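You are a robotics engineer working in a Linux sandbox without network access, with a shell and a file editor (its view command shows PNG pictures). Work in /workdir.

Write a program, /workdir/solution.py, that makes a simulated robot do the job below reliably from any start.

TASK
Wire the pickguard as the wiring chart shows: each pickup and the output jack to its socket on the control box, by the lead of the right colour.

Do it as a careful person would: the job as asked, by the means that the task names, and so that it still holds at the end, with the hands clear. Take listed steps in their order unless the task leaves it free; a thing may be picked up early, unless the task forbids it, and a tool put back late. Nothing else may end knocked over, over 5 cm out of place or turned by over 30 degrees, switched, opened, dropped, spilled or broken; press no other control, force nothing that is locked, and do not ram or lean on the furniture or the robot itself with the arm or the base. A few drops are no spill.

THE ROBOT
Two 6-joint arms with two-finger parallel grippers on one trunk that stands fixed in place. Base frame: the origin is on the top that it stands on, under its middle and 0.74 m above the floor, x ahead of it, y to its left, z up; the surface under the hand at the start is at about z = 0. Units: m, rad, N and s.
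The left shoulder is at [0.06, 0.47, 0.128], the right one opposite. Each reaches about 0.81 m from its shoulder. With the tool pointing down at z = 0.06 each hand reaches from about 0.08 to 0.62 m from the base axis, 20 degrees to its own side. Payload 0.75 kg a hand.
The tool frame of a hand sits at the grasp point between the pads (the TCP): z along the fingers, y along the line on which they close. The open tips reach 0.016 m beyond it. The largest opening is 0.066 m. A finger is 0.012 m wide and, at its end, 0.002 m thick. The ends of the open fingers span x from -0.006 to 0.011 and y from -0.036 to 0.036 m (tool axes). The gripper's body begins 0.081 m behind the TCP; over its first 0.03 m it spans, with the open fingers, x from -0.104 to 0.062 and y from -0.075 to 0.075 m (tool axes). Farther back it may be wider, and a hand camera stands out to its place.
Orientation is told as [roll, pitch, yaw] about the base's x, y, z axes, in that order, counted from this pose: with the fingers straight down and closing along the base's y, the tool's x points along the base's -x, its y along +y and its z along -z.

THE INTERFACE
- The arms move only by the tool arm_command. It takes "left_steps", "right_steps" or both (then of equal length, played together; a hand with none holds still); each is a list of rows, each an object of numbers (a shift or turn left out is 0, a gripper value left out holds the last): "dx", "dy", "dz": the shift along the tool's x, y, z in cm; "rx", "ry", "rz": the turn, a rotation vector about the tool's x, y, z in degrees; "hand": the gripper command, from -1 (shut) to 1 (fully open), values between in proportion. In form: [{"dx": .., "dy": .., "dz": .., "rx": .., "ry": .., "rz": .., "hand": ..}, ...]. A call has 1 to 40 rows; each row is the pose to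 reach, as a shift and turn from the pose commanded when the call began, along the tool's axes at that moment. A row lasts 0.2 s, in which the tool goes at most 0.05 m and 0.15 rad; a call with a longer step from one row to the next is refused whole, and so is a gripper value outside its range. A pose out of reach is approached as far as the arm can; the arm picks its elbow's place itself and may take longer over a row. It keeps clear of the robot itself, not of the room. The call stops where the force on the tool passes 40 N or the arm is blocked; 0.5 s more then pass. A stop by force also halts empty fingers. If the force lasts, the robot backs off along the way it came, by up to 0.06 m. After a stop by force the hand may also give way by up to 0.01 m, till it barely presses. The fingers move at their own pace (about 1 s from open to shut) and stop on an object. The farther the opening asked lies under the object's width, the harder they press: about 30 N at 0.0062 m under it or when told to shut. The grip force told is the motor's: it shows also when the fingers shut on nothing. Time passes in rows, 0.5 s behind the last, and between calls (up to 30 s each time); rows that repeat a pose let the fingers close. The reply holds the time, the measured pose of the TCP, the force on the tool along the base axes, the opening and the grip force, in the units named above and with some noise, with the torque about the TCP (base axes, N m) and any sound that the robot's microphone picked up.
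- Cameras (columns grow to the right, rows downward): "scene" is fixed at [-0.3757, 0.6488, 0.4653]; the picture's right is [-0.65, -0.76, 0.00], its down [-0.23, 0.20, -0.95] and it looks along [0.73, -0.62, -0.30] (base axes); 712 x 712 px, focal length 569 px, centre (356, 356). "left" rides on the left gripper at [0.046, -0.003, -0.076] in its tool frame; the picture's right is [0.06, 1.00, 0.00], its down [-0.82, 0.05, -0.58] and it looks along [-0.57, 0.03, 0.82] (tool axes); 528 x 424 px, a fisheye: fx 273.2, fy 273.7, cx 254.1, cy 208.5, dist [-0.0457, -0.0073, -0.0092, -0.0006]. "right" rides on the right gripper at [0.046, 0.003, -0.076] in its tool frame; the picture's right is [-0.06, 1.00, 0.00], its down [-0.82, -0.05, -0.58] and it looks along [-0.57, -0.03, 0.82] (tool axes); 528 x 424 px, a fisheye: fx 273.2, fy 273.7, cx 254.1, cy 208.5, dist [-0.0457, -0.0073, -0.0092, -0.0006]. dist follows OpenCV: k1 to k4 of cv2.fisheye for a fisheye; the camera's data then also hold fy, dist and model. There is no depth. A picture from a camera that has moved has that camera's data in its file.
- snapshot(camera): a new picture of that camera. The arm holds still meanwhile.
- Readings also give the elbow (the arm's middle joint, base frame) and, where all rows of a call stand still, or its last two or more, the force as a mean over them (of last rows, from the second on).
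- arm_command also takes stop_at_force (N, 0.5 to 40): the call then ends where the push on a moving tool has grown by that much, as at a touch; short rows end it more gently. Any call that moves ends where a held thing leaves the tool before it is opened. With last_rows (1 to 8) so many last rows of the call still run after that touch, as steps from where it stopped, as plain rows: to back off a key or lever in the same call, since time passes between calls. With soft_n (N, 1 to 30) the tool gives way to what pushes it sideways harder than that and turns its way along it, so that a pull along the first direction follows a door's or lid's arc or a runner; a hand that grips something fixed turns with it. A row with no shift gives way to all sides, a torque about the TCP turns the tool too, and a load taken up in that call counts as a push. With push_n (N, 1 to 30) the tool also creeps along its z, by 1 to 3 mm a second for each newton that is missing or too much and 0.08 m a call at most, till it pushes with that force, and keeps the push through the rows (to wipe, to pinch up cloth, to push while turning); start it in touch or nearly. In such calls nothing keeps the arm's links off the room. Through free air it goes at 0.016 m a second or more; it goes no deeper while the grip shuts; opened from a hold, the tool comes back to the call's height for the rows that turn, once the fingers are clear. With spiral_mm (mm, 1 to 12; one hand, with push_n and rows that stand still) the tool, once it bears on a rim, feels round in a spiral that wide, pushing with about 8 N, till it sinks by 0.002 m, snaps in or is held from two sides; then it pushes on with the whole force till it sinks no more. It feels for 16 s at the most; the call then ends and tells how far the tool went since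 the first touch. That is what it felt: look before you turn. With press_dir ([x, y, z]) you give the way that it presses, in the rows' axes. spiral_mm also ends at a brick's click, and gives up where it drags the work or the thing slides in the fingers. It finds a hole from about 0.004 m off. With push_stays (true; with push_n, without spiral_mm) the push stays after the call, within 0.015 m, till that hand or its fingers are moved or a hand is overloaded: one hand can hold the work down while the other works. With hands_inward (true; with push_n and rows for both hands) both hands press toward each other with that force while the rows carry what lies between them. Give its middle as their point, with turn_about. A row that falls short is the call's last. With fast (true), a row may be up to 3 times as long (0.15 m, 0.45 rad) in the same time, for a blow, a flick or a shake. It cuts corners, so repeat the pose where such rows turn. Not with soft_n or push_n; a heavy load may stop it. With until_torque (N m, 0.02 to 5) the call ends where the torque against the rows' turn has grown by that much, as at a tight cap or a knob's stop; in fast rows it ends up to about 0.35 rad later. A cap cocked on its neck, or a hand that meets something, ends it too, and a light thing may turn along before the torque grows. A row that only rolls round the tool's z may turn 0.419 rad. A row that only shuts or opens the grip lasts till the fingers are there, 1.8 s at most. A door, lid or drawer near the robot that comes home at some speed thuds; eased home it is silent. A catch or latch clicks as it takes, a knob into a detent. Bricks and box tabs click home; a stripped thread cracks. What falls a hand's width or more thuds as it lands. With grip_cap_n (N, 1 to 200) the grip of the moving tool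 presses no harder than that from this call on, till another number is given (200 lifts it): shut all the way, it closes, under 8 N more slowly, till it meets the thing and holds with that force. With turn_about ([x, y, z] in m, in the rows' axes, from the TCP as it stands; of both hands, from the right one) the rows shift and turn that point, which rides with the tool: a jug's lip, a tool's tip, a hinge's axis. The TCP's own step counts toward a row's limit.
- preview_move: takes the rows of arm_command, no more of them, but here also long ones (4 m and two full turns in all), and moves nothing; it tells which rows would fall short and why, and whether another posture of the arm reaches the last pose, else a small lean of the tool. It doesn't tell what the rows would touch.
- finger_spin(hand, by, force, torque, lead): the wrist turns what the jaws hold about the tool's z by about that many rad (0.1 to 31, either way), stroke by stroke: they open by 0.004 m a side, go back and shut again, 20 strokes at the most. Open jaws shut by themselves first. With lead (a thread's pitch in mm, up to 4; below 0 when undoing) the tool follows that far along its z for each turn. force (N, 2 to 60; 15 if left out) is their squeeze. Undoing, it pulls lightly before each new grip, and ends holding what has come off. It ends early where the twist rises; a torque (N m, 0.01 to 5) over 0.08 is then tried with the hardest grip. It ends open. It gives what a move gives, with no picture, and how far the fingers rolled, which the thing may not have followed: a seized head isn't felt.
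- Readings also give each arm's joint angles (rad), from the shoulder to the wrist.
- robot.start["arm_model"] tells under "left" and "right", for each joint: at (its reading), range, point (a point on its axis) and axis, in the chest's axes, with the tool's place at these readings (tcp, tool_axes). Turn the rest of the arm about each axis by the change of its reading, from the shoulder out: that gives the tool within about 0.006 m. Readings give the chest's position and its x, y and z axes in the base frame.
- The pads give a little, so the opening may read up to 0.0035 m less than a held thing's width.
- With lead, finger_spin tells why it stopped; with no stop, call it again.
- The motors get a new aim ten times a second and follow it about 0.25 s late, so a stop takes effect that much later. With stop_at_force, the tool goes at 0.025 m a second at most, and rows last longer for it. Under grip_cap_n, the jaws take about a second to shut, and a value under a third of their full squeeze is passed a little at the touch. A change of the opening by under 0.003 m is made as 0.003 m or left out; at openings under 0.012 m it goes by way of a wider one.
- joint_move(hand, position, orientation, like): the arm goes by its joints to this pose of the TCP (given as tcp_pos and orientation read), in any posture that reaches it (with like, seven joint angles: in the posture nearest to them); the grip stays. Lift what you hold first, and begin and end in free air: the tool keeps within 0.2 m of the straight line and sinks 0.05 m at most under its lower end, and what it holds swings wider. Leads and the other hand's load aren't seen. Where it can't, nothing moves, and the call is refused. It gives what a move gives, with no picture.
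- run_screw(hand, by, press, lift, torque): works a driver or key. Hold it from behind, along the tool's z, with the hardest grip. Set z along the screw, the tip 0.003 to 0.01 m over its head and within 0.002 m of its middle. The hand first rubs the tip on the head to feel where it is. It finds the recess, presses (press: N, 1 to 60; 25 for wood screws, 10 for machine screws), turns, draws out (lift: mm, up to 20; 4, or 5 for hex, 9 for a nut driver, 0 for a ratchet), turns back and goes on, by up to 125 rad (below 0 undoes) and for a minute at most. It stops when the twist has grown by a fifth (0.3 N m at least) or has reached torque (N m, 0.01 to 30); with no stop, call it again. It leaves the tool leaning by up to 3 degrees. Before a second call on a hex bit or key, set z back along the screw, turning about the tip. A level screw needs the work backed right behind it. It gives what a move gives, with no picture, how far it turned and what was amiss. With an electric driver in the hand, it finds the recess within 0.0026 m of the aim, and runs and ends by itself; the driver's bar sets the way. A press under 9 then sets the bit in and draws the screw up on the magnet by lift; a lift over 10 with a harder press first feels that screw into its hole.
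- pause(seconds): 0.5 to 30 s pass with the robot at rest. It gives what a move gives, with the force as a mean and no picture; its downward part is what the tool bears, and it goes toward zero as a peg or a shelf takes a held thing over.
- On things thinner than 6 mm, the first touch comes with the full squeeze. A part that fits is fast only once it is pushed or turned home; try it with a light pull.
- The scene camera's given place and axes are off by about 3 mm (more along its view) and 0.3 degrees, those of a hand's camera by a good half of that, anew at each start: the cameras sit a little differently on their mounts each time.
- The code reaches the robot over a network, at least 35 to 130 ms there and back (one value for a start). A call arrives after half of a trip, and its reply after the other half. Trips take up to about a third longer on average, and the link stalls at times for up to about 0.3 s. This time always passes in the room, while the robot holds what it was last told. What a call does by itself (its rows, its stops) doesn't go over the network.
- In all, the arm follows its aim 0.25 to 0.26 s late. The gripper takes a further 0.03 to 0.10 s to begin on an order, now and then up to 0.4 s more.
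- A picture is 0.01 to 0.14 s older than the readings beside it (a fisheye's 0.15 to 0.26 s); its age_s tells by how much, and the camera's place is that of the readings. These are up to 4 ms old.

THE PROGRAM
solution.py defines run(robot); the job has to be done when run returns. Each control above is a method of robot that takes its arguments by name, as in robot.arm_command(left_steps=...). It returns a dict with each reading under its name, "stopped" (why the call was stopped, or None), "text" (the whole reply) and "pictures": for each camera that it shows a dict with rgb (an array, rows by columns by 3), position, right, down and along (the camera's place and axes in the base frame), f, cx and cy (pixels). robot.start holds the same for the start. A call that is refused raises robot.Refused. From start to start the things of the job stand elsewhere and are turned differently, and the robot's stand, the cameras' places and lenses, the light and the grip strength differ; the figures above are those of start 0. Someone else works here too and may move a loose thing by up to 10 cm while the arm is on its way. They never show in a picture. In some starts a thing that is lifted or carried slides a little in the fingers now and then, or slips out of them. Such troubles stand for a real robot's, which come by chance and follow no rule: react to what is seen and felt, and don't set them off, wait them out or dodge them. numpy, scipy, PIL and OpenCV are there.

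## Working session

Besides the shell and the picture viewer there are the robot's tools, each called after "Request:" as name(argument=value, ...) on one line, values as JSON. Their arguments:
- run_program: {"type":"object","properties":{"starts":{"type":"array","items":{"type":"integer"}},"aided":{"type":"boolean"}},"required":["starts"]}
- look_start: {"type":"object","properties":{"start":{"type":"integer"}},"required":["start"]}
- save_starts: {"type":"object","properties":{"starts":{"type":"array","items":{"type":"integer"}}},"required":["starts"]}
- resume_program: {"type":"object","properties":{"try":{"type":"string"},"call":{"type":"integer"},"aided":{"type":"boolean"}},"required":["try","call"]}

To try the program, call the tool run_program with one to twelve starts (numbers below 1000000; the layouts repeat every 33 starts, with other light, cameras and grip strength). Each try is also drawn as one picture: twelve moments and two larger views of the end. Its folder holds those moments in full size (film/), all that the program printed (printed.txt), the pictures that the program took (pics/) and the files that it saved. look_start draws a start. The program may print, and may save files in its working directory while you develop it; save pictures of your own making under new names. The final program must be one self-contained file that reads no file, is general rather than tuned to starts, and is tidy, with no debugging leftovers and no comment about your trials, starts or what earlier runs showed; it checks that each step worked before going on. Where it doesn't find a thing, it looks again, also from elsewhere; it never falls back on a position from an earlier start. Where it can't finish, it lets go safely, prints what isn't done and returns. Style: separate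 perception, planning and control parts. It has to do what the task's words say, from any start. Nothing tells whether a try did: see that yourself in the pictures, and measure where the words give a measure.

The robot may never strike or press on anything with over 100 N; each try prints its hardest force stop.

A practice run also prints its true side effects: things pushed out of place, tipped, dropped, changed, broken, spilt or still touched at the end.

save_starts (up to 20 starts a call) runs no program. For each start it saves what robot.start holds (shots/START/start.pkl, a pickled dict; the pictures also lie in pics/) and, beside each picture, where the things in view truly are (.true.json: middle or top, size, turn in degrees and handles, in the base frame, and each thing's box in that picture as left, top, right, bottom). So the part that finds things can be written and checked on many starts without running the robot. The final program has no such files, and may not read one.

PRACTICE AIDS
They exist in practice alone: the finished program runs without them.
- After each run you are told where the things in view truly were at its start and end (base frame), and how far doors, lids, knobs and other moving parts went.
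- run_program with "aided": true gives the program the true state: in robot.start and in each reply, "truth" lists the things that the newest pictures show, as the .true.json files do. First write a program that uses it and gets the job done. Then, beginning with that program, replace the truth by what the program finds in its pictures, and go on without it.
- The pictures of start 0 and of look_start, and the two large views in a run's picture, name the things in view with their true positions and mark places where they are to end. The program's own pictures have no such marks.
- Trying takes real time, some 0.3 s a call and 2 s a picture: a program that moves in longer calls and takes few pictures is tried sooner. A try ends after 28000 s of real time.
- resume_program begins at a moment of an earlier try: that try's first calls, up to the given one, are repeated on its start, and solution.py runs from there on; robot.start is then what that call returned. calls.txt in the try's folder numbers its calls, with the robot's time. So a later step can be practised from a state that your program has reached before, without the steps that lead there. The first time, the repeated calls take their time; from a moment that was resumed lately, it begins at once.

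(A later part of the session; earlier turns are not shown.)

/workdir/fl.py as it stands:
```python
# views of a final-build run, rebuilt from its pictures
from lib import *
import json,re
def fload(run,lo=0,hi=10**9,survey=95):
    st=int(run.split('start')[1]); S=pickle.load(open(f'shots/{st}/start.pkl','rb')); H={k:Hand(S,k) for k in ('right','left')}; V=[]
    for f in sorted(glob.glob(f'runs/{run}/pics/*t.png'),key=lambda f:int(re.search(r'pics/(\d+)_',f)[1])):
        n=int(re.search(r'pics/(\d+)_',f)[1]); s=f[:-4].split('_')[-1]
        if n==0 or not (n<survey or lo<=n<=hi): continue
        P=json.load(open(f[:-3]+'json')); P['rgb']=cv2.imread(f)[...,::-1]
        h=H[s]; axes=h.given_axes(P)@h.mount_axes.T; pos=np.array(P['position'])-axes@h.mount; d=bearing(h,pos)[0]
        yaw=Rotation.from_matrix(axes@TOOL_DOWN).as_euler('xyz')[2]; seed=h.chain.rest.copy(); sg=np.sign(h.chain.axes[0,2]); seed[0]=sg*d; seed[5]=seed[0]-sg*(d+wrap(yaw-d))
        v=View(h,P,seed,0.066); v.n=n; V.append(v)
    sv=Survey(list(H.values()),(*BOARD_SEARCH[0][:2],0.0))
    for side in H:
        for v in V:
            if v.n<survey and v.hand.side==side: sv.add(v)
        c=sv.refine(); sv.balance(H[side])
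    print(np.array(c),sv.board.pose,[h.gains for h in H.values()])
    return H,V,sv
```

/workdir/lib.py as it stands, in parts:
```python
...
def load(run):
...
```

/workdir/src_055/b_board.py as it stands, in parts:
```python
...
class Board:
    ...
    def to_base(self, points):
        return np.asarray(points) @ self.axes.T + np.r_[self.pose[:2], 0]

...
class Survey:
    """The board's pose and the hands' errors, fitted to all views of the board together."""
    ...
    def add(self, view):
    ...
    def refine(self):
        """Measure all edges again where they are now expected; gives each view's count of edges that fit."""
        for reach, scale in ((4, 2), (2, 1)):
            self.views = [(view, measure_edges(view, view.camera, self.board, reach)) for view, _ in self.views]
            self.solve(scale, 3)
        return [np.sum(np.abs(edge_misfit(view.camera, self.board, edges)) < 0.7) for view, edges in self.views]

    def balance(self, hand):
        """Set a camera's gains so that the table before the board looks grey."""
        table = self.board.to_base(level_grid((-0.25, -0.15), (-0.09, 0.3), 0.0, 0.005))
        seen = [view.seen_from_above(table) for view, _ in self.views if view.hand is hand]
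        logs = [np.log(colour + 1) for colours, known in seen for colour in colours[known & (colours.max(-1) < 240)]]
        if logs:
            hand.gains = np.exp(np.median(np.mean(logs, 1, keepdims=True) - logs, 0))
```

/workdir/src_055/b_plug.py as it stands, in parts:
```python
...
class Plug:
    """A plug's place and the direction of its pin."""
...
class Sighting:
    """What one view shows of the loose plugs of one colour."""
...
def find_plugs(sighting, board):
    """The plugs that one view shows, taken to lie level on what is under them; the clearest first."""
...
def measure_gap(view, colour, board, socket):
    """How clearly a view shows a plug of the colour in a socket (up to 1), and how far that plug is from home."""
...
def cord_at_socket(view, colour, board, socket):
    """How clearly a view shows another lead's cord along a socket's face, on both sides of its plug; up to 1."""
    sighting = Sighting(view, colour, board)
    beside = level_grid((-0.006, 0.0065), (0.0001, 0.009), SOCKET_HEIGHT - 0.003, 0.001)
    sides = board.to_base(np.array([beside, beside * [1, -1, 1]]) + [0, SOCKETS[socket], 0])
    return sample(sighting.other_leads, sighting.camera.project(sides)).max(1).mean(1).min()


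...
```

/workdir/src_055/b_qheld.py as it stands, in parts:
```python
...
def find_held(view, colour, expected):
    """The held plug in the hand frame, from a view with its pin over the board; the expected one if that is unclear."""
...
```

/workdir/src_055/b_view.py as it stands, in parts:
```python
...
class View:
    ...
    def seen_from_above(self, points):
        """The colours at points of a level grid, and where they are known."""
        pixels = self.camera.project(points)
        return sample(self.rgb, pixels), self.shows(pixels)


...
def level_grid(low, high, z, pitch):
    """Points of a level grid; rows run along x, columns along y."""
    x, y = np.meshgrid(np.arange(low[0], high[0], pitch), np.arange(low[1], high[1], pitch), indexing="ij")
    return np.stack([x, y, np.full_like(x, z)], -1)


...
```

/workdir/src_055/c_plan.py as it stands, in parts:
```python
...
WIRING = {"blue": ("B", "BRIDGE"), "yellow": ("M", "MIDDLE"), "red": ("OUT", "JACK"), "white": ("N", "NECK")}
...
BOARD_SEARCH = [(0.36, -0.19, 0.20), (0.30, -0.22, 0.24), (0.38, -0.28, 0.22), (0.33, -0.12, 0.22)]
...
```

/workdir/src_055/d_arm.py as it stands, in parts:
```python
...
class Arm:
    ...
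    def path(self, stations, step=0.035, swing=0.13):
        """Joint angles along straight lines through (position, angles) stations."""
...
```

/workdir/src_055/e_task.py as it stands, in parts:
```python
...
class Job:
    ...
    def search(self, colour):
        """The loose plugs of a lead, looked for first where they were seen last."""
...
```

Request:
run_program(starts=[421,411,444,422])

```text
start 421: the program ran to its end; ended at 831 s after 975 calls; force stops 0; side effects: none; picture: runs/055_start421/film.png
truly, at the start (base frame, m): white lead middle [0.351, 0.162, 0.002]; white plug middle [0.258, 0.119, 0.005], turned 103.0 degrees; white plug middle [0.248, 0.159, 0.005], turned 103.0 degrees; yellow lead middle [0.169, -0.141, 0.002]; yellow plug middle [0.188, -0.051, 0.005], turned -25.0 degrees; yellow plug middle [0.226, -0.069, 0.005], turned -25.0 degrees; blue lead middle [0.263, -0.39, 0.003]; blue plug middle [0.25, -0.309, 0.005], turned -7.0 degrees; blue plug middle [0.292, -0.316, 0.005], turned -2.0 degrees; red lead middle [0.249, -0.403, 0.004]; red plug middle [0.173, -0.389, 0.005], turned 65.0 degrees; red plug middle [0.197, -0.346, 0.005], turned 57.0 degrees; long tone bar middle [0.315, 0.37, 0.007], turned 0.0 degrees; bridge plate middle [0.435, 0.31, 0.01], turned 0.0 degrees; plate rest middle [0.435, 0.31, 0.004], turned -90.0 degrees; short tone bar middle [0.305, 0.33, 0.006], turned 0.0 degrees
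truly, at the end (base frame, m): white lead middle [0.373, -0.099, 0.04]; white plug middle [0.393, 0.0, 0.038], turned 90.0 degrees; white plug middle [0.393, -0.166, 0.039], turned -90.0 degrees; yellow lead middle [0.312, -0.127, 0.02]; yellow plug middle [0.393, -0.053, 0.038], turned -90.0 degrees; yellow plug middle [0.393, -0.2, 0.038], turned -90.0 degrees; blue lead middle [0.339, -0.191, 0.024]; blue plug middle [0.394, -0.106, 0.039], turned -90.0 degrees; blue plug middle [0.393, -0.234, 0.039], turned -90.0 degrees; red lead middle [0.345, -0.285, 0.029]; red plug middle [0.393, -0.268, 0.039], turned -90.0 degrees; red plug middle [0.393, -0.36, 0.039], turned 85.0 degrees; long tone bar middle [0.315, 0.37, 0.007], turned 0.0 degrees; finger brace middle [0.29, 0.29, 0.005], turned 0.0 degrees; finger brace middle [0.295, 0.255, 0.005], turned -2.0 degrees; bridge plate middle [0.435, 0.31, 0.01], turned 0.0 degrees
All four leads are plugged in as the chart shows.

start 411: the program ran to its end; ended at 839 s after 944 calls; force stops 0; side effects: none; picture: runs/055_start411/film.png
truly, at the start (base frame, m): white lead middle [0.289, 0.138, 0.002]; white plug middle [0.195, 0.097, 0.005], turned 102.0 degrees; white plug middle [0.186, 0.138, 0.005], turned 102.0 degrees; yellow lead middle [0.206, -0.067, 0.002]; yellow plug middle [0.171, 0.019, 0.005], turned 9.0 degrees; yellow plug middle [0.212, 0.026, 0.005], turned 9.0 degrees; blue lead middle [0.291, -0.4, 0.002]; blue plug middle [0.254, -0.328, 0.005], turned 12.0 degrees; blue plug middle [0.296, -0.319, 0.005], turned 12.0 degrees; red lead middle [0.376, -0.416, 0.003]; red plug middle [0.322, -0.462, 0.005], turned 124.0 degrees; red plug middle [0.299, -0.428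, 0.005], turned 122.0 degrees; long tone bar middle [0.315, 0.37, 0.007], turned 0.0 degrees; bridge plate middle [0.435, 0.31, 0.01], turned 0.0 degrees; plate rest middle [0.435, 0.31, 0.004], turned -90.0 degrees; short tone bar middle [0.305, 0.33, 0.006], turned 0.0 degrees
truly, at the end (base frame, m): white lead middle [0.361, -0.09, 0.038]; white plug middle [0.393, 0.0, 0.038], turned 90.0 degrees; white plug middle [0.393, -0.166, 0.039], turned -90.0 degrees; yellow lead middle [0.312, -0.127, 0.022]; yellow plug middle [0.393, -0.053, 0.038], turned -90.0 degrees; yellow plug middle [0.393, -0.2, 0.038], turned -90.0 degrees; blue lead middle [0.323, -0.177, 0.026]; blue plug middle [0.393, -0.106, 0.038], turned -90.0 degrees; blue plug middle [0.393, -0.234, 0.039], turned -90.0 degrees; red lead middle [0.34, -0.317, 0.026]; red plug middle [0.393, -0.268, 0.038], turned -90.0 degrees; red plug middle [0.393, -0.36, 0.038], turned -89.0 degrees; long tone bar middle [0.315, 0.37, 0.007], turned 0.0 degrees; short tone bar middle [0.305, 0.33, 0.006], turned 0.0 degrees; finger brace middle [0.295, 0.255, 0.005], turned -2.0 degrees; bridge plate middle [0.435, 0.31, 0.01], turned 0.0 degrees
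All four leads are plugged in as the chart shows.

start 444: the program ran to its end; ended at 706 s after 810 calls; force stops 1, the hardest at 40 N; side effects: none; picture: runs/055_start444/film.png
truly, at the start (base frame, m): white lead middle [0.289, 0.138, 0.002]; white plug middle [0.195, 0.097, 0.005], turned 102.0 degrees; white plug middle [0.186, 0.138, 0.005], turned 102.0 degrees; yellow lead middle [0.206, -0.067, 0.002]; yellow plug middle [0.171, 0.019, 0.005], turned 9.0 degrees; yellow plug middle [0.212, 0.026, 0.005], turned 9.0 degrees; blue lead middle [0.291, -0.4, 0.002]; blue plug middle [0.254, -0.328, 0.005], turned 12.0 degrees; blue plug middle [0.296, -0.319, 0.005], turned 12.0 degrees; red lead middle [0.376, -0.416, 0.003]; red plug middle [0.322, -0.462, 0.005], turned 124.0 degrees; red plug middle [0.299, -0.428, 0.005], turned 122.0 degrees; long tone bar middle [0.315, 0.37, 0.007], turned 0.0 degrees; bridge plate middle [0.435, 0.31, 0.01], turned 0.0 degrees; plate rest middle [0.435, 0.31, 0.004], turned -90.0 degrees; short tone bar middle [0.305, 0.33, 0.006], turned 0.0 degrees
truly, at the end (base frame, m): white lead middle [0.363, -0.093, 0.037]; white plug middle [0.393, 0.0, 0.039], turned 90.0 degrees; white plug middle [0.393, -0.166, 0.039], turned -90.0 degrees; yellow lead middle [0.313, -0.127, 0.02]; yellow plug middle [0.393, -0.053, 0.039], turned -90.0 degrees; yellow plug middle [0.393, -0.2, 0.039], turned -90.0 degrees; blue lead middle [0.325, -0.171, 0.02]; blue plug middle [0.393, -0.106, 0.039], turned -90.0 degrees; blue plug middle [0.393, -0.234, 0.039], turned -90.0 degrees; red lead middle [0.331, -0.298, 0.026]; red plug middle [0.393, -0.268, 0.038], turned -90.0 degrees; red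 plug middle [0.393, -0.36, 0.038], turned -90.0 degrees; long tone bar middle [0.315, 0.37, 0.007], turned 0.0 degrees; short tone bar middle [0.305, 0.33, 0.006], turned 0.0 degrees; finger brace middle [0.29, 0.29, 0.005], turned 0.0 degrees; finger brace middle [0.295, 0.255, 0.005], turned -2.0 degrees
All four leads are plugged in as the chart shows.

start 422: the program ran to its end; ended at 790 s after 921 calls; force stops 0; side effects: none; picture: runs/055_start422/film.png
truly, at the start (base frame, m): white lead middle [0.376, 0.085, 0.002]; white plug middle [0.273, 0.092, 0.005], turned 74.0 degrees; white plug middle [0.285, 0.133, 0.005], turned 74.0 degrees; yellow lead middle [0.229, -0.173, 0.002]; yellow plug middle [0.179, -0.093, 0.005], turned -2.0 degrees; yellow plug middle [0.221, -0.094, 0.005], turned -2.0 degrees; blue lead middle [0.218, -0.303, 0.002]; blue plug middle [0.219, -0.223, 0.005], turned -15.0 degrees; blue plug middle [0.259, -0.233, 0.005], turned -15.0 degrees; red lead middle [0.302, -0.558, 0.002]; red plug middle [0.228, -0.546, 0.005], turned 64.0 degrees; red plug middle [0.246, -0.508, 0.005], turned 64.0 degrees; long tone bar middle [0.315, 0.32, 0.007], turned 0.0 degrees; bracing leaflet middle [0.633, 0.545, 0.133], turned -90.0 degrees; bridge plate middle [0.435, 0.26, 0.01], turned 0.0 degrees; short tone bar middle [0.305, 0.28, 0.006], turned 0.0 degrees
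truly, at the end (base frame, m): white lead middle [0.326, -0.128, 0.033]; white plug middle [0.394, -0.05, 0.039], turned 90.0 degrees; white plug middle [0.394, -0.216, 0.038], turned -91.0 degrees; yellow lead middle [0.316, -0.188, 0.019]; yellow plug middle [0.394, -0.103, 0.039], turned -90.0 degrees; yellow plug middle [0.394, -0.25, 0.038], turned -90.0 degrees; blue lead middle [0.324, -0.221, 0.022]; blue plug middle [0.394, -0.156, 0.039], turned -90.0 degrees; blue plug middle [0.394, -0.284, 0.038], turned -90.0 degrees; red lead middle [0.369, -0.365, 0.025]; red plug middle [0.394, -0.41, 0.038], turned -90.0 degrees; red plug middle [0.394, -0.318, 0.038], turned -90.0 degrees; long tone bar middle [0.315, 0.32, 0.007], turned 0.0 degrees; short tone bar middle [0.305, 0.28, 0.006], turned 0.0 degrees; finger brace middle [0.29, 0.24, 0.005], turned 0.0 degrees; finger brace middle [0.295, 0.205, 0.005], turned -2.0 degrees
All four leads are plugged in as the chart shows.
```

```bash
cd /workdir; grep -H -B3 'STOP' runs/0[34]*/trace.txt | cut -c6-230 | tail -40; cat src/b_view.py
```

```text
038_start201/trace.txt-[899]   push 18.0 [1.8  1.28] [12.99 -0.51  0.01] [-30.7, -13.1, -0.2] 0.0089 
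038_start201/trace.txt-[900]   torque -5.53 -4.83
038_start201/trace.txt-[900]   push 20.0 [3.08 1.26] [14.79 -0.39  0.1 ] [-33.3, -16.5, -0.1] 0.0089 
038_start201/trace.txt:[901] STOP stopped in row 1 (right hand): the force on the tool passed its limit at 40 N (the readings are from after the stop); the commanded pose is now the me

038_start203/trace.txt-[460] slid 0 [ 225.41 -549.71   25.38]
038_start203/trace.txt-[469] laid [ 172.11 -294.36   17.15] [0.01 0.   2.62] 0.009
038_start203/trace.txt-[480] search red ['(163.7 -313.6 5.0 y289 p0.0 s0.99)', '(210.5 -366.8 5.0 y265 p0.0 s0.98)']
038_start203/trace.txt:[487] STOP chest axes: [[1.0, 0.0, 0.0], [0.0, 1.0, 0.0], [0.0, 0.0, 1.0]]

038_start204/trace.txt-[425] gap OUT [-1.06 -0.06 -2.8 ] [1.]
038_start204/trace.txt-[425] cord OUT 0.0
038_start204/trace.txt-[429] search red ['(231.8 -408.7 5.0 y248 p0.0 s0.98)']
038_start204/trace.txt:[437] STOP chest axes: [[1.0, 0.0, 0.0], [0.0, 1.0, 0.0], [0.0, 0.0, 1.0]]

038_start208/trace.txt-[786]   push 18.0 [-1.22  3.35] [10.94  0.22 -1.35] [-11.7, 4.7, 0.9] 0.0097 
038_start208/trace.txt-[787]   torque -8.06 -8.21
038_start208/trace.txt-[787]   push 18.0 [-1.22  3.35] [11.06  0.15 -1.28] [-32.2, -20.6, -7.5] 0.0097 
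038_start208/trace.txt:[788] STOP stopped in row 1 (right hand): the force on the tool passed its limit at 40 N (the readings are from after the stop); the commanded pose is now the me

038_start208/trace.txt-[809]   push 16.0 [-0.87  3.48] [10.03  0.14 -1.37] [-11.8, 6.8, 4.6] 0.0099 
038_start208/trace.txt-[810]   torque -7.41 -7.18
038_start208/trace.txt-[810]   push 18.0 [-1.21  6.  ] [14.95 -0.39 -0.07] [-17.1, -2.7, -1.0] 0.0097 snap
038_start208/trace.txt:[811] STOP stopped in row 1 (right hand): the force on the tool passed its limit at 40 N (the readings are from after the stop); the commanded pose is now the me

038_start211/trace.txt-[386] shut 0.009 (0.8 0.0 -10.2 y0 p0.4 s0.00)
038_start211/trace.txt-[387] slid 0 [ 277.49 -488.03   30.34]
038_start211/trace.txt-[399] laid [ 221.83 -317.44   18.6 ] [-0.01  0.    2.61] 0.009
038_start211/trace.txt:[400] STOP chest axes: [[1.0, 0.0, 0.0], [0.0, 1.0, 0.0], [0.0, 0.0, 1.0]]

046_start225/trace.txt-[636] gap N [-0.75  0.31  6.97] [0.99]
046_start225/trace.txt-[636] cord N 0.0
046_start225/trace.txt-[642] search white ['(249.6 74.4 5.0 y116 p0.0 s0.99)', '(317.5 306.5 5.0 y77 p0.0 s0.62)', '(310.0 -29.6 5.0 y143 p0.0 s0.55)']
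046_start225/trace.txt:[653] STOP chest axes: [[1.0, 0.0, 0.0], [0.0, 1.0, 0.0], [0.0, 0.0, 1.0]]

046_start233/trace.txt-[258]   rise [ 0.22  1.18 -0.03]
046_start233/trace.txt-[259] shut 0.009 (-2.1 0.0 -10.2 y0 p0.2 s0.00)
046_start233/trace.txt-[260] slid 0 [ 253.86 -111.9    31.77]
046_start233/trace.txt:[264] STOP stopped in row 1 (right hand): the force on the tool passed its limit at 71 N (the readings are from after the stop); the commanded pose is now the me


# ============================================================================
# Perception: cameras
# ============================================================================

# A finger's outline as its camera sees it: tool x, distance out from the pad, tool z.
FINGER_OUTLINE = np.array([
    (0.008, 0.0, 0.016), (-0.001, 0.0, 0.016), (-0.0135, 0.0, -0.058), (-0.03, 0.0, -0.09), (0.0, 0.09, -0.09),
    (0.014, 0.09, -0.025), (0.014, 0.028, -0.025), (0.014, 0.0124, -0.029), (0.008, 0.002, 0.016)])
FIELD_RADIUS = 270      # px
LOWEST_ROW = 385


class Hand:
    """Where one hand and its camera truly are, given the joint readings."""

    def __init__(self, start, side):
        self.side = side
        self.chain = Chain(start, side)
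        picture = start["pictures"][side]
        self.focal = np.array([picture["f"], picture["fy"]])
        self.centre = np.array([picture["cx"], picture["cy"]])
        self.distortion = np.array(picture["dist"])
        axes = tool_axes(start[side + "_orientation"])
        self.mount = axes.T @ (np.array(picture["position"]) - start[side + "_tcp_pos"])
        self.mount_axes = axes.T @ self.given_axes(picture)
        # Joint offsets, shift and turn of the camera on its mount, and the px by which white things grow.
        self.errors = np.zeros(13)
        self.gains = np.ones(3, np.float32)     # of red, green and blue, against the camera's colour cast

    @staticmethod
    def given_axes(picture):
        return nearest_rotation(np.array([picture["right"], picture["down"], picture["along"]]).T)

    @property
    def offset(self):
        return self.errors[:6]

    def joints_at(self, picture, seed):
        """The joint readings that belong to a picture."""
        axes = self.given_axes(picture) @ self.mount_axes.T
        q = self.chain.inverse(np.array(picture["position"]) - axes @ self.mount, axes, seed)
        return seed if q is None else q

    def camera_on_tool(self):
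        return Camera(self, self.mount + self.errors[6:9], turn(self.errors[9:12]) @ self.mount_axes)

    def camera(self, q):
        position, axes, _ = self.chain.forward(q + self.offset)
        return self.camera_on_tool().carried(position, axes)


class Camera:
    """A hand's fisheye camera at a place."""

    def __init__(self, hand, position, axes):
        self.hand, self.position, self.axes = hand, position, axes

    def carried(self, position, axes):
        return Camera(self.hand, position + axes @ self.position, axes @ self.axes)

    def bend(self, angle):
        return 1 + np.polyval(np.r_[self.hand.distortion[::-1], 0], np.minimum(angle, 1.3) ** 2)

    def project(self, points):
        local = (points - self.position) @ self.axes
        radius = np.hypot(local[..., 0], local[..., 1]) + 1e-12
        angle = np.arctan2(radius, local[..., 2])
        return local[..., :2] * (angle * self.bend(angle) / radius)[..., None] * self.hand.focal + self.hand.centre

    def rays(self, pixels):
        flat = (np.asarray(pixels, float) - self.hand.centre) / self.hand.focal
        radius = np.linalg.norm(flat, axis=-1) + 1e-12
        angle = radius
        for _ in range(10):
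            angle = radius / self.bend(angle)
        return np.concatenate([flat * (np.sin(angle) / radius)[..., None], np.cos(angle)[..., None]], -1) @ self.axes.T


class View:
    """A hand camera's picture with the joint readings at which it was taken."""

    def __init__(self, hand, picture, seed, opening):
        self.hand = hand
        self.q = hand.joints_at(picture, seed)
        self.rgb = np.asarray(picture["rgb"], np.float32)
        self.free = self.unhidden(opening)

    @property
    def camera(self):
        return self.hand.camera(self.q)

    def balanced(self):
        """The picture without its colour cast. A colour that is at its limit is taken to be as bright as any."""
        rgb = self.rgb * self.hand.gains
        return rgb + ramp(self.rgb, 240, 252) * (rgb.max(-1, keepdims=True) - rgb)

    def unhidden(self, opening):
        """Mask of the pixels that show the room, not the fingers."""
        mask = np.zeros(self.rgb.shape[:2], np.uint8)
        cv2.circle(mask, tuple(int(c) for c in self.hand.centre), FIELD_RADIUS, 1, -1)
        mask[LOWEST_ROW:] = 0
        for side in (-1, 1):
            outline = subdivided(np.vstack([FINGER_OUTLINE, FINGER_OUTLINE[:1]]), 0.004)
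            outline[:, 1] = side * (outline[:, 1] + opening / 2)
            cv2.fillPoly(mask, [self.hand.camera_on_tool().project(outline).round().astype(np.int32)], 0)
        return cv2.erode(mask, np.ones((9, 9), np.uint8), borderValue=0).astype(np.float32)

    def shows(self, pixels):
        return sample(self.free, pixels) > 0.99

    def seen_from_above(self, points):
        """The colours at points of a level grid, and where they are known."""
        pixels = self.camera.project(points)
        return sample(self.rgb, pixels), self.shows(pixels)


def sample(image, pixels):
    """Values of an image at an array of (column, row) places; zero outside it."""
    flat = np.asarray(pixels, np.float32).reshape(-1, 2)
    padded = np.pad(flat, ((0, -len(flat) % 256), (0, 0))).reshape(-1, 256, 2)
    values = cv2.remap(image, padded, None, cv2.INTER_LINEAR)
    return values.reshape((-1,) + image.shape[2:])[:len(flat)].reshape(np.shape(pixels)[:-1] + image.shape[2:])


def level_grid(low, high, z, pitch):
    """Points of a level grid; rows run along x, columns along y."""
    x, y = np.meshgrid(np.arange(low[0], high[0], pitch), np.arange(low[1], high[1], pitch), indexing="ij")
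    return np.stack([x, y, np.full_like(x, z)], -1)


def subdivided(points, pitch):
    """Points along a polyline, about pitch apart."""
    length = np.r_[0, np.cumsum(np.linalg.norm(np.diff(points, axis=0), axis=1))]
    stations = np.linspace(0, length[-1], int(length[-1] / pitch) + 2)
    return np.stack([np.interp(stations, length, column) for column in points.T], -1)
```

```bash
cd /workdir && cat src/b_board.py; head -30 solution.py; cat build.py
```

```text
# ============================================================================
# Perception: the pickguard, and the hands' errors against it
# ============================================================================

# Board frame: origin on the table under the face of socket N, x into the sockets, y to the left.
GUARD_TOP = 0.026
SOCKET_HEIGHT = 0.0385
RING_RADIUS = 0.008
SOCKETS = {"NECK": 0.1664, "MIDDLE": 0.1132, "BRIDGE": 0.060,
           "N": 0.0, "M": -0.034, "B": -0.068, "OUT": -0.102, "JACK": -0.1933}
BAND_WIDTH = 0.013
# The inner edge of the pickguard's white border in mm, in pieces that have the border on their right.
BAND_PIECES = [
    [(-51.1, 186.0), (-54.9, 140.6), (-55.9, 110.4), (-55.5, 85.3), (-52.7, 55.3), (-49.3, 32.6), (-46.3, 10.0),
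     (-45.1, -12.5), (-46.1, -35.1), (-48.2, -57.8), (-49.7, -77.8), (-49.7, -97.9), (-46.5, -115.5),
     (-38.7, -130.5), (-27.4, -139.6), (-12.6, -144.6), (5.0, -146.3), (20.0, -145.2), (35.7, -141.5),
     (50.1, -134.9), (59.4, -127.6)],
    [(-4.0, 203.3), (-22.6, 203.5), (-44.0, 203.0)],
    [(62.0, 183.5), (18.0, 183.5)],
    [(69.1, 32.4), (74.1, 45.0), (84.9, 77.6), (87.5, 90.3), (91.8, 130.5), (92.7, 148.1), (93.6, 186.0)]]
LABELLED = (0.032, 0.189)       # span of y in which labels lie over the border's inner edge
# What stands on the pickguard and beside it: x, y and z from and to.
BLOCKS = np.array([
    [(0.0, 0.089), (0.153, 0.179), (0.026, 0.051)], [(0.0, 0.089), (0.100, 0.126), (0.026, 0.051)],
    [(0.0, 0.089), (0.047, 0.073), (0.026, 0.051)], [(0.0, 0.073), (-0.120, 0.019), (0.026, 0.051)],
    [(0.028, 0.068), (-0.115, 0.014), (0.051, 0.064)], [(-0.004, 0.05), (-0.209, -0.178), (0.010, 0.051)]])


class Board:
    """Where the board with the pickguard lies."""

    def __init__(self, pose):
        self.pose = np.array(pose, float)

    @property
    def axes(self):
        return turn(UP * self.pose[2])

    def to_base(self, points):
        return np.asarray(points) @ self.axes.T + np.r_[self.pose[:2], 0]

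    def to_local(self, points):
        return (points - np.r_[self.pose[:2], 0]) @ self.axes

    def socket(self, name):
        return self.to_base([0.0, SOCKETS[name], SOCKET_HEIGHT])


def band_stations():
    """Points on the border's inner edge, and the directions from them into the border."""
    points, normals = [], []
    for piece in BAND_PIECES:
        piece = np.c_[np.array(piece) / 1000, np.full(len(piece), GUARD_TOP)]
        length = np.r_[0, np.cumsum(np.linalg.norm(np.diff(piece, axis=0), axis=1))]
        curve, stations = CubicSpline(length, piece), np.arange(0, length[-1], 0.004)
        points.append(curve(stations))
        normals.append(np.cross(unit(curve(stations, 1)), UP))
    return np.vstack(points), np.vstack(normals)


def white_edges():
    """Points where the board turns white, each with the direction into the white and that along the edge."""
    inner, into = band_stations()
    along = np.cross(UP, into)
    plain = (inner[:, 0] > -0.046) | (inner[:, 1] < LABELLED[0]) | (inner[:, 1] > LABELLED[1])
    edges = [(inner[plain], into[plain], along[plain]), (inner + BAND_WIDTH * into - 0.0007 * UP, -into, along)]
    angle = np.arange(16) * np.pi / 8
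    radial = np.c_[0 * angle, np.cos(angle), np.sin(angle)]
    for y in SOCKETS.values():
        edges.append(([-0.0002, y, SOCKET_HEIGHT] + RING_RADIUS * radial, -radial, np.cross([1, 0, 0], radial)))
    return [np.vstack(column) for column in zip(*edges)]


BAND_INNER, BAND_INTO = band_stations()
EDGE_POINTS, EDGE_INTO, EDGE_ALONG = white_edges()
ON_RING = EDGE_POINTS[:, 2] > GUARD_TOP + 0.001


def hidden_by_blocks(eye, points):
    """Which points the blocks hide from the eye, both in the board frame."""
    span = (points - eye)[:, None, :, None]
    crossing = np.sort((BLOCKS - eye[:, None]) / np.where(np.abs(span) < 1e-9, 1e-9, span), axis=-1)
    enter, leave = crossing[..., 0].max(-1), crossing[..., 1].min(-1)
    return ((enter < leave) & (enter > 0) & (enter < 1)).any(1)


def match_band(view, board, reach):
    """The board's pose, within reach of the given one, at which the white border fits the view best."""
    pitch, best = 0.002, (-np.inf, board.pose)
    middle = BAND_INNER + BAND_INTO * BAND_WIDTH / 2
    shifts = np.arange(-reach, reach + 1e-6, pitch)
    low, high = middle.min(0) - reach - 0.06, middle.max(0) + reach + 0.06
    colours, known = view.seen_from_above(board.to_base(level_grid(low, high, GUARD_TOP, pitch)))
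    white = np.log(colours.min(-1) + 20)
    ridge = np.minimum(white - cv2.morphologyEx(white, cv2.MORPH_OPEN, np.ones((13, 13))), 0.7)
    ridge = cv2.GaussianBlur((ridge - 0.15) * known, (0, 0), 1.0).astype(np.float32)
    for yaw in np.radians(np.arange(-9, 9.1, 1.5)):
        places = (middle @ turn(UP * yaw).T)[::2, :2]
        grid = places + np.stack(np.meshgrid(shifts, shifts, indexing="ij"), -1)[:, :, None]
        score = sample(ridge, ((grid - low[:2]) / pitch)[..., ::-1]).mean(-1)
        i, j = np.unravel_index(score.argmax(), score.shape)
        if score[i, j] > best[0]:
            best = score[i, j], np.r_[board.to_base([shifts[i], shifts[j], 0])[:2], board.pose[2] + yaw]
    return Board(best[1])


def measure_edges(view, camera, board, reach, among=True):
    """The white edges found within reach px of where they should be: indices, picture normals, places along these."""
    eye, points = board.to_local(camera.position), board.to_base(EDGE_POINTS)
    pixels = camera.project(points)
    tangent = unit(camera.project(board.to_base(EDGE_POINTS + 1e-4 * EDGE_ALONG)) - pixels)
    normal = tangent[:, ::-1] * [1, -1]
    scale = ((camera.project(board.to_base(EDGE_POINTS + 1e-3 * EDGE_INTO)) - pixels) * normal).sum(1)
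    normal *= np.sign(scale)[:, None]
    facing = np.where(ON_RING, unit(eye - EDGE_POINTS)[:, 0] < -0.3, True)
    usable = (among & facing & (np.abs(scale) > np.where(ON_RING, 0.6, 0.3)) & view.shows(pixels)
              & ~hidden_by_blocks(eye, EDGE_POINTS) & (~ON_RING | (reach <= 4)))
    steps = np.arange(-reach - 3, reach + 3.01, 0.25)
    lines = pixels[:, None] + steps[:, None] * normal[:, None]
    profile = sum(sample(view.rgb[..., 2], lines + k * tangent[:, None]) for k in (-0.7, 0, 0.7)) / 3
    rise = ndimage.gaussian_filter1d(profile, 3.2, order=1, axis=1) * 4
    rise *= view.shows(lines)
    peak = (rise * (np.abs(steps) <= reach) * (1 - 0.4 * (steps / reach) ** 2)).argmax(1).clip(1, len(steps) - 2)
    before, top, after = (rise[np.arange(len(peak)), peak + k] for k in (-1, 0, 1))
    found = usable & (top > 9) & (np.abs(before - after) < 2 * (2 * top - before - after))
    shift = steps[peak] + 0.125 * (after - before) / np.maximum(2 * top - before - after, 1e-6)
    return np.flatnonzero(found), normal[found], ((pixels * normal).sum(1) + shift)[found]


def edge_misfit(camera, board, edges):
    index, normal, place = edges
    return (camera.project(board.to_base(EDGE_POINTS[index])) * normal).sum(1) - place - camera.hand.errors[12]


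def fit(misfit, start, mean, spread, scale, rounds=4):
    """Robust least squares with a Gaussian prior; misfits well beyond scale count for little."""
    x = np.array(start, float)
    for _ in range(rounds):
        values = misfit(x)
        jac = np.stack([(misfit(x + 1e-3 * row) - values) / 1e-3 for row in np.diag(spread)], 1)
        weight = 1 / (scale ** 2 * (1 + (values / scale) ** 2) ** 2)
        x += spread * np.linalg.solve(jac.T @ (jac * weight[:, None]) + np.eye(len(x)),
                                      -jac.T @ (weight * values) - (x - mean) / spread)
    return x


def register(view, board, reach):
    """The board's edges in one view, found without trusting the camera's place; None if they don't fit."""
    board, given = match_band(view, board, reach), view.camera
    pivot = board.to_base([0, 0, GUARD_TOP])

    def moved(x):
        return Camera(view.hand, pivot + x[:3] + turn(x[3:]) @ (given.position - pivot), turn(x[3:]) @ given.axes)

    x, spread = np.zeros(6), np.array([0.01, 0.01, 0.01, 0.04, 0.04, 0.02])
    for search in (14, 12, 9, 7, 5, 4, 3, 2):
        edges = measure_edges(view, moved(x), board, search)
        if len(edges[0]) < 40:
            return None
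        x = fit(lambda x: edge_misfit(moved(x), board, edges), x, 0, spread, search * 0.6, 3)
    return edges if np.sum(np.abs(edge_misfit(moved(x), board, edges)) < 0.7) >= 70 else None


class Survey:
    """The board's pose and the hands' errors, fitted to all views of the board together."""

    ERROR_SPREAD = np.r_[np.full(6, 0.03), np.full(3, 0.002), np.full(3, 0.004), 0.3]

    def __init__(self, hands, guess):
        self.hands, self.board, self.views = hands, Board(guess), []

    def add(self, view):
        edges = register(view, self.board, 0.04 if self.views else 0.1)
        if edges is None:
            return False
        if not self.views:
            self.board.pose = match_band(view, self.board, 0.1).pose
        self.views.append((view, edges))
        for scale in (30, 8, 2):
            self.solve(scale, 2)
        return True

    def misfit(self, x):
        self.board.pose = x[:3]
        for hand, errors in zip(self.hands, x[3:].reshape(-1, 13)):
            hand.errors = errors
        return np.concatenate([edge_misfit(view.camera, self.board, edges) for view, edges in self.views])

    def solve(self, scale, rounds):
        start = np.concatenate([self.board.pose] + [hand.errors for hand in self.hands])
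        spread = np.concatenate([np.full(3, 0.1)] + [self.ERROR_SPREAD] * len(self.hands))
        mean = np.r_[self.board.pose, 0 * start[3:]]
        return self.misfit(fit(self.misfit, start, mean, spread, scale, rounds))

    def refine(self):
        """Measure all edges again where they are now expected; gives each view's count of edges that fit."""
        for reach, scale in ((4, 2), (2, 1)):
            self.views = [(view, measure_edges(view, view.camera, self.board, reach)) for view, _ in self.views]
            self.solve(scale, 3)
        return [np.sum(np.abs(edge_misfit(view.camera, self.board, edges)) < 0.7) for view, edges in self.views]

    def balance(self, hand):
        """Set a camera's gains so that the table before the board looks grey."""
        table = self.board.to_base(level_grid((-0.25, -0.15), (-0.09, 0.3), 0.0, 0.005))
        seen = [view.seen_from_above(table) for view, _ in self.views if view.hand is hand]
        logs = [np.log(colour + 1) for colours, known in seen for colour in colours[known & (colours.max(-1) < 240)]]
        if logs:
            hand.gains = np.exp(np.median(np.mean(logs, 1, keepdims=True) - logs, 0))
import contextlib
import itertools

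import numpy as np
import cv2
from scipy import ndimage
from scipy.interpolate import CubicSpline
from scipy.spatial.transform import Rotation

# ============================================================================
# Geometry
# ============================================================================

TOOL_DOWN = np.diag([-1.0, 1.0, -1.0])
UP = np.array([0.0, 0.0, 1.0])
MOVING_JOINTS = [0, 1, 3, 4, 5, 6]


def turn(rotvec):
    """Rotation matrix of a rotation vector."""
    return cv2.Rodrigues(np.asarray(rotvec, float))[0]


def rotvec(matrix):
    return Rotation.from_matrix(matrix).as_rotvec()


def nearest_rotation(matrix):
    u, _, vt = np.linalg.svd(matrix)
    return u @ vt
import sys,re,glob
s=''.join(open(f).read() for f in sorted(glob.glob('/workdir/src/*.py')))
if sys.argv[1]=='final': s=re.sub(r'^ *#D .*\n','',s,flags=re.M)
else: s=re.sub(r'^( *)#D ',r'\1',s,flags=re.M)+open('/workdir/dev.py').read()+'\n'.join(sys.argv[2:])+'\n'
open('/workdir/solution.py','w').write(s); compile(s,'solution.py','exec')
```

```bash
cd /workdir && python3 - <<'E'
import glob,cv2,numpy as np,re
np.set_printoptions(precision=2,suppress=True,linewidth=200)
R={}
for f in glob.glob('runs/*/pics/000_*t.png'):
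    st=int(re.search(r'start(\d+)',f)[1]); side=f.split('_')[-1][:-4]
    if (st,side) in R: continue
    im=cv2.imread(f)[...,::-1].astype(float); p=im[40:140,200:330].reshape(-1,3)
    R[st,side]=np.median(p,0)
K=list(R); A=np.array([R[k] for k in K]); L=np.log(A)
F=np.c_[L[:,1],L[:,0]-L[:,1],L[:,1]-L[:,2]]
print(len(K))
for j,n in enumerate(('G','warm','pale')):
    o=np.argsort(F[:,j]); print(n,np.percentile(F[:,j],[0,2,10,50,90,98,100]),[(K[i],A[i].astype(int).tolist()) for i in (*o[:3],*o[-3:])])
E
```

```text
264
G [4.43 4.51 4.65 4.84 5.03 5.11 5.41] [((421, 'right'), [82, 84, 83]), ((8, 'right'), [94, 84, 60]), ((5, 'right'), [101, 85, 66]), ((21, 'right'), [201, 179, 163]), ((420, 'right'), [216, 191, 162]), ((127, 'left'), [220, 223, 220])]
warm [-0.4  -0.27 -0.22  0.03  0.14  0.22  0.26] [((228, 'left'), [107, 160, 159]), ((27, 'left'), [95, 130, 114]), ((112, 'left'), [92, 123, 108]), ((207, 'right'), [173, 137, 88]), ((16, 'right'), [147, 116, 80]), ((412, 'right'), [167, 129, 83])]
pale [-0.04  0.01  0.06  0.18  0.3   0.41  0.45] [((141, 'right'), [143, 134, 140]), ((132, 'right'), [135, 133, 135]), ((205, 'right'), [127, 128, 129]), ((412, 'right'), [167, 129, 83]), ((207, 'right'), [173, 137, 88]), ((404, 'right'), [121, 97, 62])]
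```

```bash
cd /workdir && cat > t29.py <<'E'
from lib import *
import re
R={}
for f in sorted(glob.glob('runs/0[234]*/log.pkl')):
    run=f.split('/')[1]; st=int(run.split('start')[1])
    if (st,'left') in R or not os.path.exists(f.replace('log','cal')) or os.path.getsize(f)<2e7: continue
    try: L,H,V,b=load(run)
    except Exception as e: continue
    for k,h in H.items():
        table=b.to_base(level_grid((-0.25,-0.15),(-0.09,0.3),0.0,0.005)); s=[v.seen_from_above(table) for v in V[:18] if v.hand is h]
        c=np.vstack([c[kn] for c,kn in s]) if s else None
        if c is not None and len(c): R[st,k]=(*np.log(h.gains),np.median(c[:,1]),run)
K=list(R); A=np.array([R[k][:4] for k in K]); F=np.c_[A[:,3],A[:,1]-A[:,0],A[:,2]-A[:,1]]
print(len(K))
for j,n in enumerate(('G','warm','pale')):
    o=np.argsort(F[:,j]); print(n,np.percentile(F[:,j],[0,2,10,50,90,98,100]),[(K[i],R[K[i]][4][:3]) for i in (*o[:2],*o[-2:])])
E
timeout 500 python3 t29.py; cat > t30.py <<'E'
from fl import *
H,V,sv=fload('055_start421',0,0)
E
python3 t30.py
```

```text
140
G [133.37 135.06 143.94 164.53 195.59 211.66 226.37] [((226, 'right'), '046'), ((220, 'left'), '043'), ((23, 'right'), '025'), ((21, 'right'), '023')]
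warm [-0.16 -0.04 -0.02  0.02  0.06  0.09  0.1 ] [((228, 'left'), '046'), ((27, 'left'), '025'), ((15, 'right'), '023'), ((215, 'left'), '043')]
pale [-0.09 -0.01  0.02  0.06  0.1   0.14  0.19] [((228, 'left'), '046'), ((228, 'right'), '046'), ((215, 'left'), '043'), ((225, 'right'), '046')]
[220 144 117 177 141 187 127 181 142  94 203  84 162 129 210 156 179 151] [ 0.4  -0.16  0.  ] [array([1.03, 1.  , 0.97], dtype=float32), array([0.73, 1.06, 1.3 ], dtype=float32)]
```

```bash
cd /workdir && cat > t31.py <<'E'
# perception under synthetic colour casts
from lib import *
import re
cv2.setNumThreads(1)
CASTS=[(1,1,1),(1.37,.94,.77),(.73,1.06,1.3),(1.15,.8,1.15),(.85,1.25,.85),(1.45,1.45,1.45),(.5,.5,.5)]
sock={s:c for c,ss in WIRING.items() for s in ss}
for run in sys.argv[1:]:
    L,H,V,b0=load(run); raw={v.n:v.rgb for v in V}; byn={v.n:v for v in V}; near=lambda n:byn[max(k for k in byn if k<=n)]; base=None
    for cast in CASTS:
        for v in V: v.rgb=np.clip(raw[v.n]*np.float32(cast),0,255).round()
        for h in H.values(): h.errors=np.zeros(13); h.gains=np.ones(3,np.float32)
        sv=Survey(list(H.values()),(*BOARD_SEARCH[0][:2],0.0))
        for side in H:
            for v in V[:18]:
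                if v.hand.side==side: sv.add(v)
            c=sv.refine(); sv.balance(H[side])
        b=sv.board; R={'gap':[],'held':[],'search':[],'inspect':[]}; names={k:[] for k in R}
        for l in open(f'runs/{run}/trace.txt'):
            m=re.match(r'\[(\d+)\] (gap|held|search|inspect) (\S+) (.*)',l)
            if not m: continue
            v=near(int(m[1]))
            if m[2]=='gap': s,g=measure_gap(v,sock[m[3]],b,m[3]); R['gap'].append((s,g*1000,cord_at_socket(v,sock[m[3]],b,m[3]))); colour_=sock[m[3]]
            if m[2]=='held':
                e=re.search(r'\((\S+) (\S+) (\S+) y0 p(\S+) ',m[4]); ex=Plug(np.array([float(e[i]) for i in (1,2,3)])/1000,0,np.radians(float(e[4])))
                h=find_held(v,m[3],ex); R['held'].append((h.score,*h.centre*1000)); colour_=m[3]
            if m[2] in('search','inspect'):
                if m[2]=='search': colour=m[3]
                T=[t for t in v.truth if t['name']==colour+' plug']; s=Sighting(v,colour,b); colour_=colour
                P=find_plugs(s,b); d=lambda p:min([np.linalg.norm(p.centre[:2]-t['centre'][:2]) for t in T]+[1])
                R[m[2]].append((max([p.score for p in P if d(p)<.01]+[0]),max([p.score for p in P if d(p)>.03]+[0]),100*s.other_leads.mean()))
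            names[m[2]].append(colour_[0]+str(v.n))
        R={k:np.array(r) for k,r in R.items()}; base=base or R
        print(run,cast,'views',len(c),min(c),'board',(b.pose-b0.pose)*1000,H['right'].gains*cast)
        for k in R: 
            i=(R[k]-base[k])[:,0].argmin(); print('    ',k,'mean',R[k][:,0].mean().round(2),'worst',names[k][i],base[k][i,0].round(2),R[k][i,0].round(2),'max diff',np.abs(R[k]-base[k]).max(0)[1:],flush=True)
E
(OMP_NUM_THREADS=1 timeout 570 python3 t31.py 046_start225 > /tmp/a.txt 2>&1 & OMP_NUM_THREADS=1 timeout 570 python3 t31.py 043_start215 > /tmp/b.txt 2>&1; wait); cat /tmp/a.txt /tmp/b.txt
```

```text
046_start225 (1, 1, 1) views 16 106 board [-0.   -0.01 -0.12] [0.88 0.97 1.17]
     gap mean 0.98 worst b146 1.0 1.0 max diff [0. 0.]
     held mean 0.89 worst b118 0.96 0.96 max diff [0. 0. 0.]
     search mean 0.98 worst b83 0.99 0.99 max diff [0. 0.]
     inspect mean 0.99 worst b96 1.0 1.0 max diff [0. 0.]
046_start225 (1.37, 0.94, 0.77) views 16 106 board [-0.01 -0.02 -0.15] [0.88 0.97 1.16]
     gap mean 0.88 worst y341 1.0 0.49 max diff [0.46 0.23]
     held mean 0.88 worst r488 0.84 0.83 max diff [0.06 0.01 0.09]
     search mean 0.98 worst y217 0.98 0.97 max diff [0.52 0.99]
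     inspect mean 0.99 worst y230 1.0 1.0 max diff [0.5 1.5]
046_start225 (0.73, 1.06, 1.3) views 16 106 board [ 0.01 -0.08 -0.09] [0.88 0.97 1.17]
     gap mean 0.98 worst b213 0.99 0.99 max diff [0.15 0.  ]
     held mean 0.88 worst y253 0.87 0.84 max diff [0.2  0.01 0.2 ]
     search mean 0.98 worst y282 0.95 0.95 max diff [0.5  0.02]
     inspect mean 0.99 worst w655 1.0 0.99 max diff [0.51 0.01]
046_start225 (1.15, 0.8, 1.15) views 16 106 board [ 0.01 -0.03 -0.13] [0.9  0.99 1.19]
     gap mean 0.98 worst y733 1.0 0.94 max diff [0.47 0.  ]
     held mean 0.89 worst y314 0.68 0.66 max diff [0.11 0.02 0.14]
     search mean 0.98 worst r386 0.97 0.96 max diff [0.01 0.1 ]
     inspect mean 0.99 worst w655 1.0 0.99 max diff [0.52 0.15]
046_start225 (0.85, 1.25, 0.85) views 16 106 board [-0.   -0.02 -0.13] [0.85 0.94 1.13]
     gap mean 0.98 worst y733 1.0 0.95 max diff [0.07 0.  ]
     held mean 0.88 worst r420 0.95 0.93 max diff [0.06 0.04 0.09]
     search mean 0.88 worst w642 0.99 0.0 max diff [0.51 0.19]
     inspect mean 0.98 worst w584 0.89 0.87 max diff [0.   0.39]
046_start225 (1.45, 1.45, 1.45) views 16 106 board [-0.03 -0.07  0.29] [1.28 1.4  1.69]
     gap mean 0.87 worst y278 1.0 0.45 max diff [0.61 0.73]
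     held mean 0.87 worst y253 0.87 0.77 max diff [0.63 0.04 0.63]
     search mean 0.87 worst w642 0.99 0.0 max diff [0.52 2.21]
     inspect mean 1.0 worst b163 0.99 0.99 max diff [0.69 1.87]
046_start225 (0.5, 0.5, 0.5) views 16 105 board [-0.   -0.02 -0.12] [0.44 0.48 0.58]
     gap mean 0.9 worst w749 0.89 0.49 max diff [1.15 0.01]
     held mean 0.67 worst w677 0.96 0.0 max diff [1.22 0.48 1.37]
     search mean 0.98 worst w571 0.98 0.97 max diff [0.71 1.74]
     inspect mean 0.74 worst w655 1.0 0.0 max diff [0.   2.94]
043_start215 (1, 1, 1) views 16 96 board [0.   0.   0.01] [0.97 0.98 1.05]
     gap mean 0.97 worst b144 1.0 1.0 max diff [0. 0.]
     held mean 0.88 worst b117 0.87 0.87 max diff [0. 0. 0.]
     search mean 0.98 worst b83 0.98 0.98 max diff [0. 0.]
     inspect mean 0.99 worst b96 1.0 1.0 max diff [0. 0.]
043_start215 (1.37, 0.94, 0.77) views 16 96 board [0.01 0.01 0.03] [0.97 0.98 1.05]
     gap mean 0.85 worst y404 1.0 0.43 max diff [0.63 0.97]
     held mean 0.88 worst b117 0.87 0.86 max diff [0.02 0.01 0.07]
     search mean 0.97 worst y325 0.99 0.96 max diff [0.07 0.21]
     inspect mean 0.99 worst w928 0.9 0.9 max diff [0.54 0.11]
043_start215 (0.73, 1.06, 1.3) views 15 126 board [ 0.1  -0.03  0.43] [0.97 0.98 1.06]
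     gap mean 0.95 worst y507 0.94 0.8 max diff [0.64 0.  ]
     held mean 0.89 worst y362 0.85 0.85 max diff [0.07 0.03 0.07]
     search mean 0.98 worst b148 0.97 0.97 max diff [0.03 0.26]
     inspect mean 0.99 worst w859 1.0 1.0 max diff [0.54 0.13]
043_start215 (1.15, 0.8, 1.15) views 16 97 board [ 0.02 -0.04  0.19] [0.99 1.   1.07]
     gap mean 0.89 worst y1065 0.94 0.5 max diff [0.49 0.5 ]
     held mean 0.89 worst r655 0.88 0.88 max diff [0.04 0.02 0.05]
     search mean 0.98 worst w846 0.97 0.96 max diff [0.01 0.07]
     inspect mean 0.99 worst w766 1.0 1.0 max diff [0.54 0.05]
043_start215 (0.85, 1.25, 0.85) views 16 95 board [-0.01  0.   -0.  ] [0.94 0.95 1.02]
     gap mean 0.84 worst y1069 1.0 0.53 max diff [0.75 0.98]
     held mean 0.88 worst b117 0.87 0.86 max diff [0.08 0.03 0.03]
     search mean 0.98 worst y325 0.99 0.97 max diff [0.56 0.16]
     inspect mean 0.99 worst y338 1.0 1.0 max diff [0.54 0.11]
043_start215 (1.45, 1.45, 1.45) views 15 93 board [ 0.12 -0.09  0.65] [1.41 1.42 1.53]
     gap mean 0.9 worst w840 0.99 0.48 max diff [0.42 0.96]
     held mean 0.88 worst w787 0.97 0.93 max diff [0.2  0.11 0.15]
     search mean 0.76 worst w753 1.0 0.0 max diff [0.1 0.9]
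     inspect mean 0.99 worst b161 1.0 0.99 max diff [0.54 0.59]
043_start215 (0.5, 0.5, 0.5) views 17 96 board [-0.36 -0.06 -0.97] [0.48 0.49 0.53]
     gap mean 0.93 worst w1085 0.97 0.73 max diff [0.64 0.  ]
     held mean 0.81 worst w787 0.97 0.65 max diff [0.92 0.17 1.18]
     search mean 0.98 worst w690 0.98 0.86 max diff [0.69 1.84]
     inspect mean 0.79 worst w928 0.9 0.0 max diff [0.58 2.65]
```

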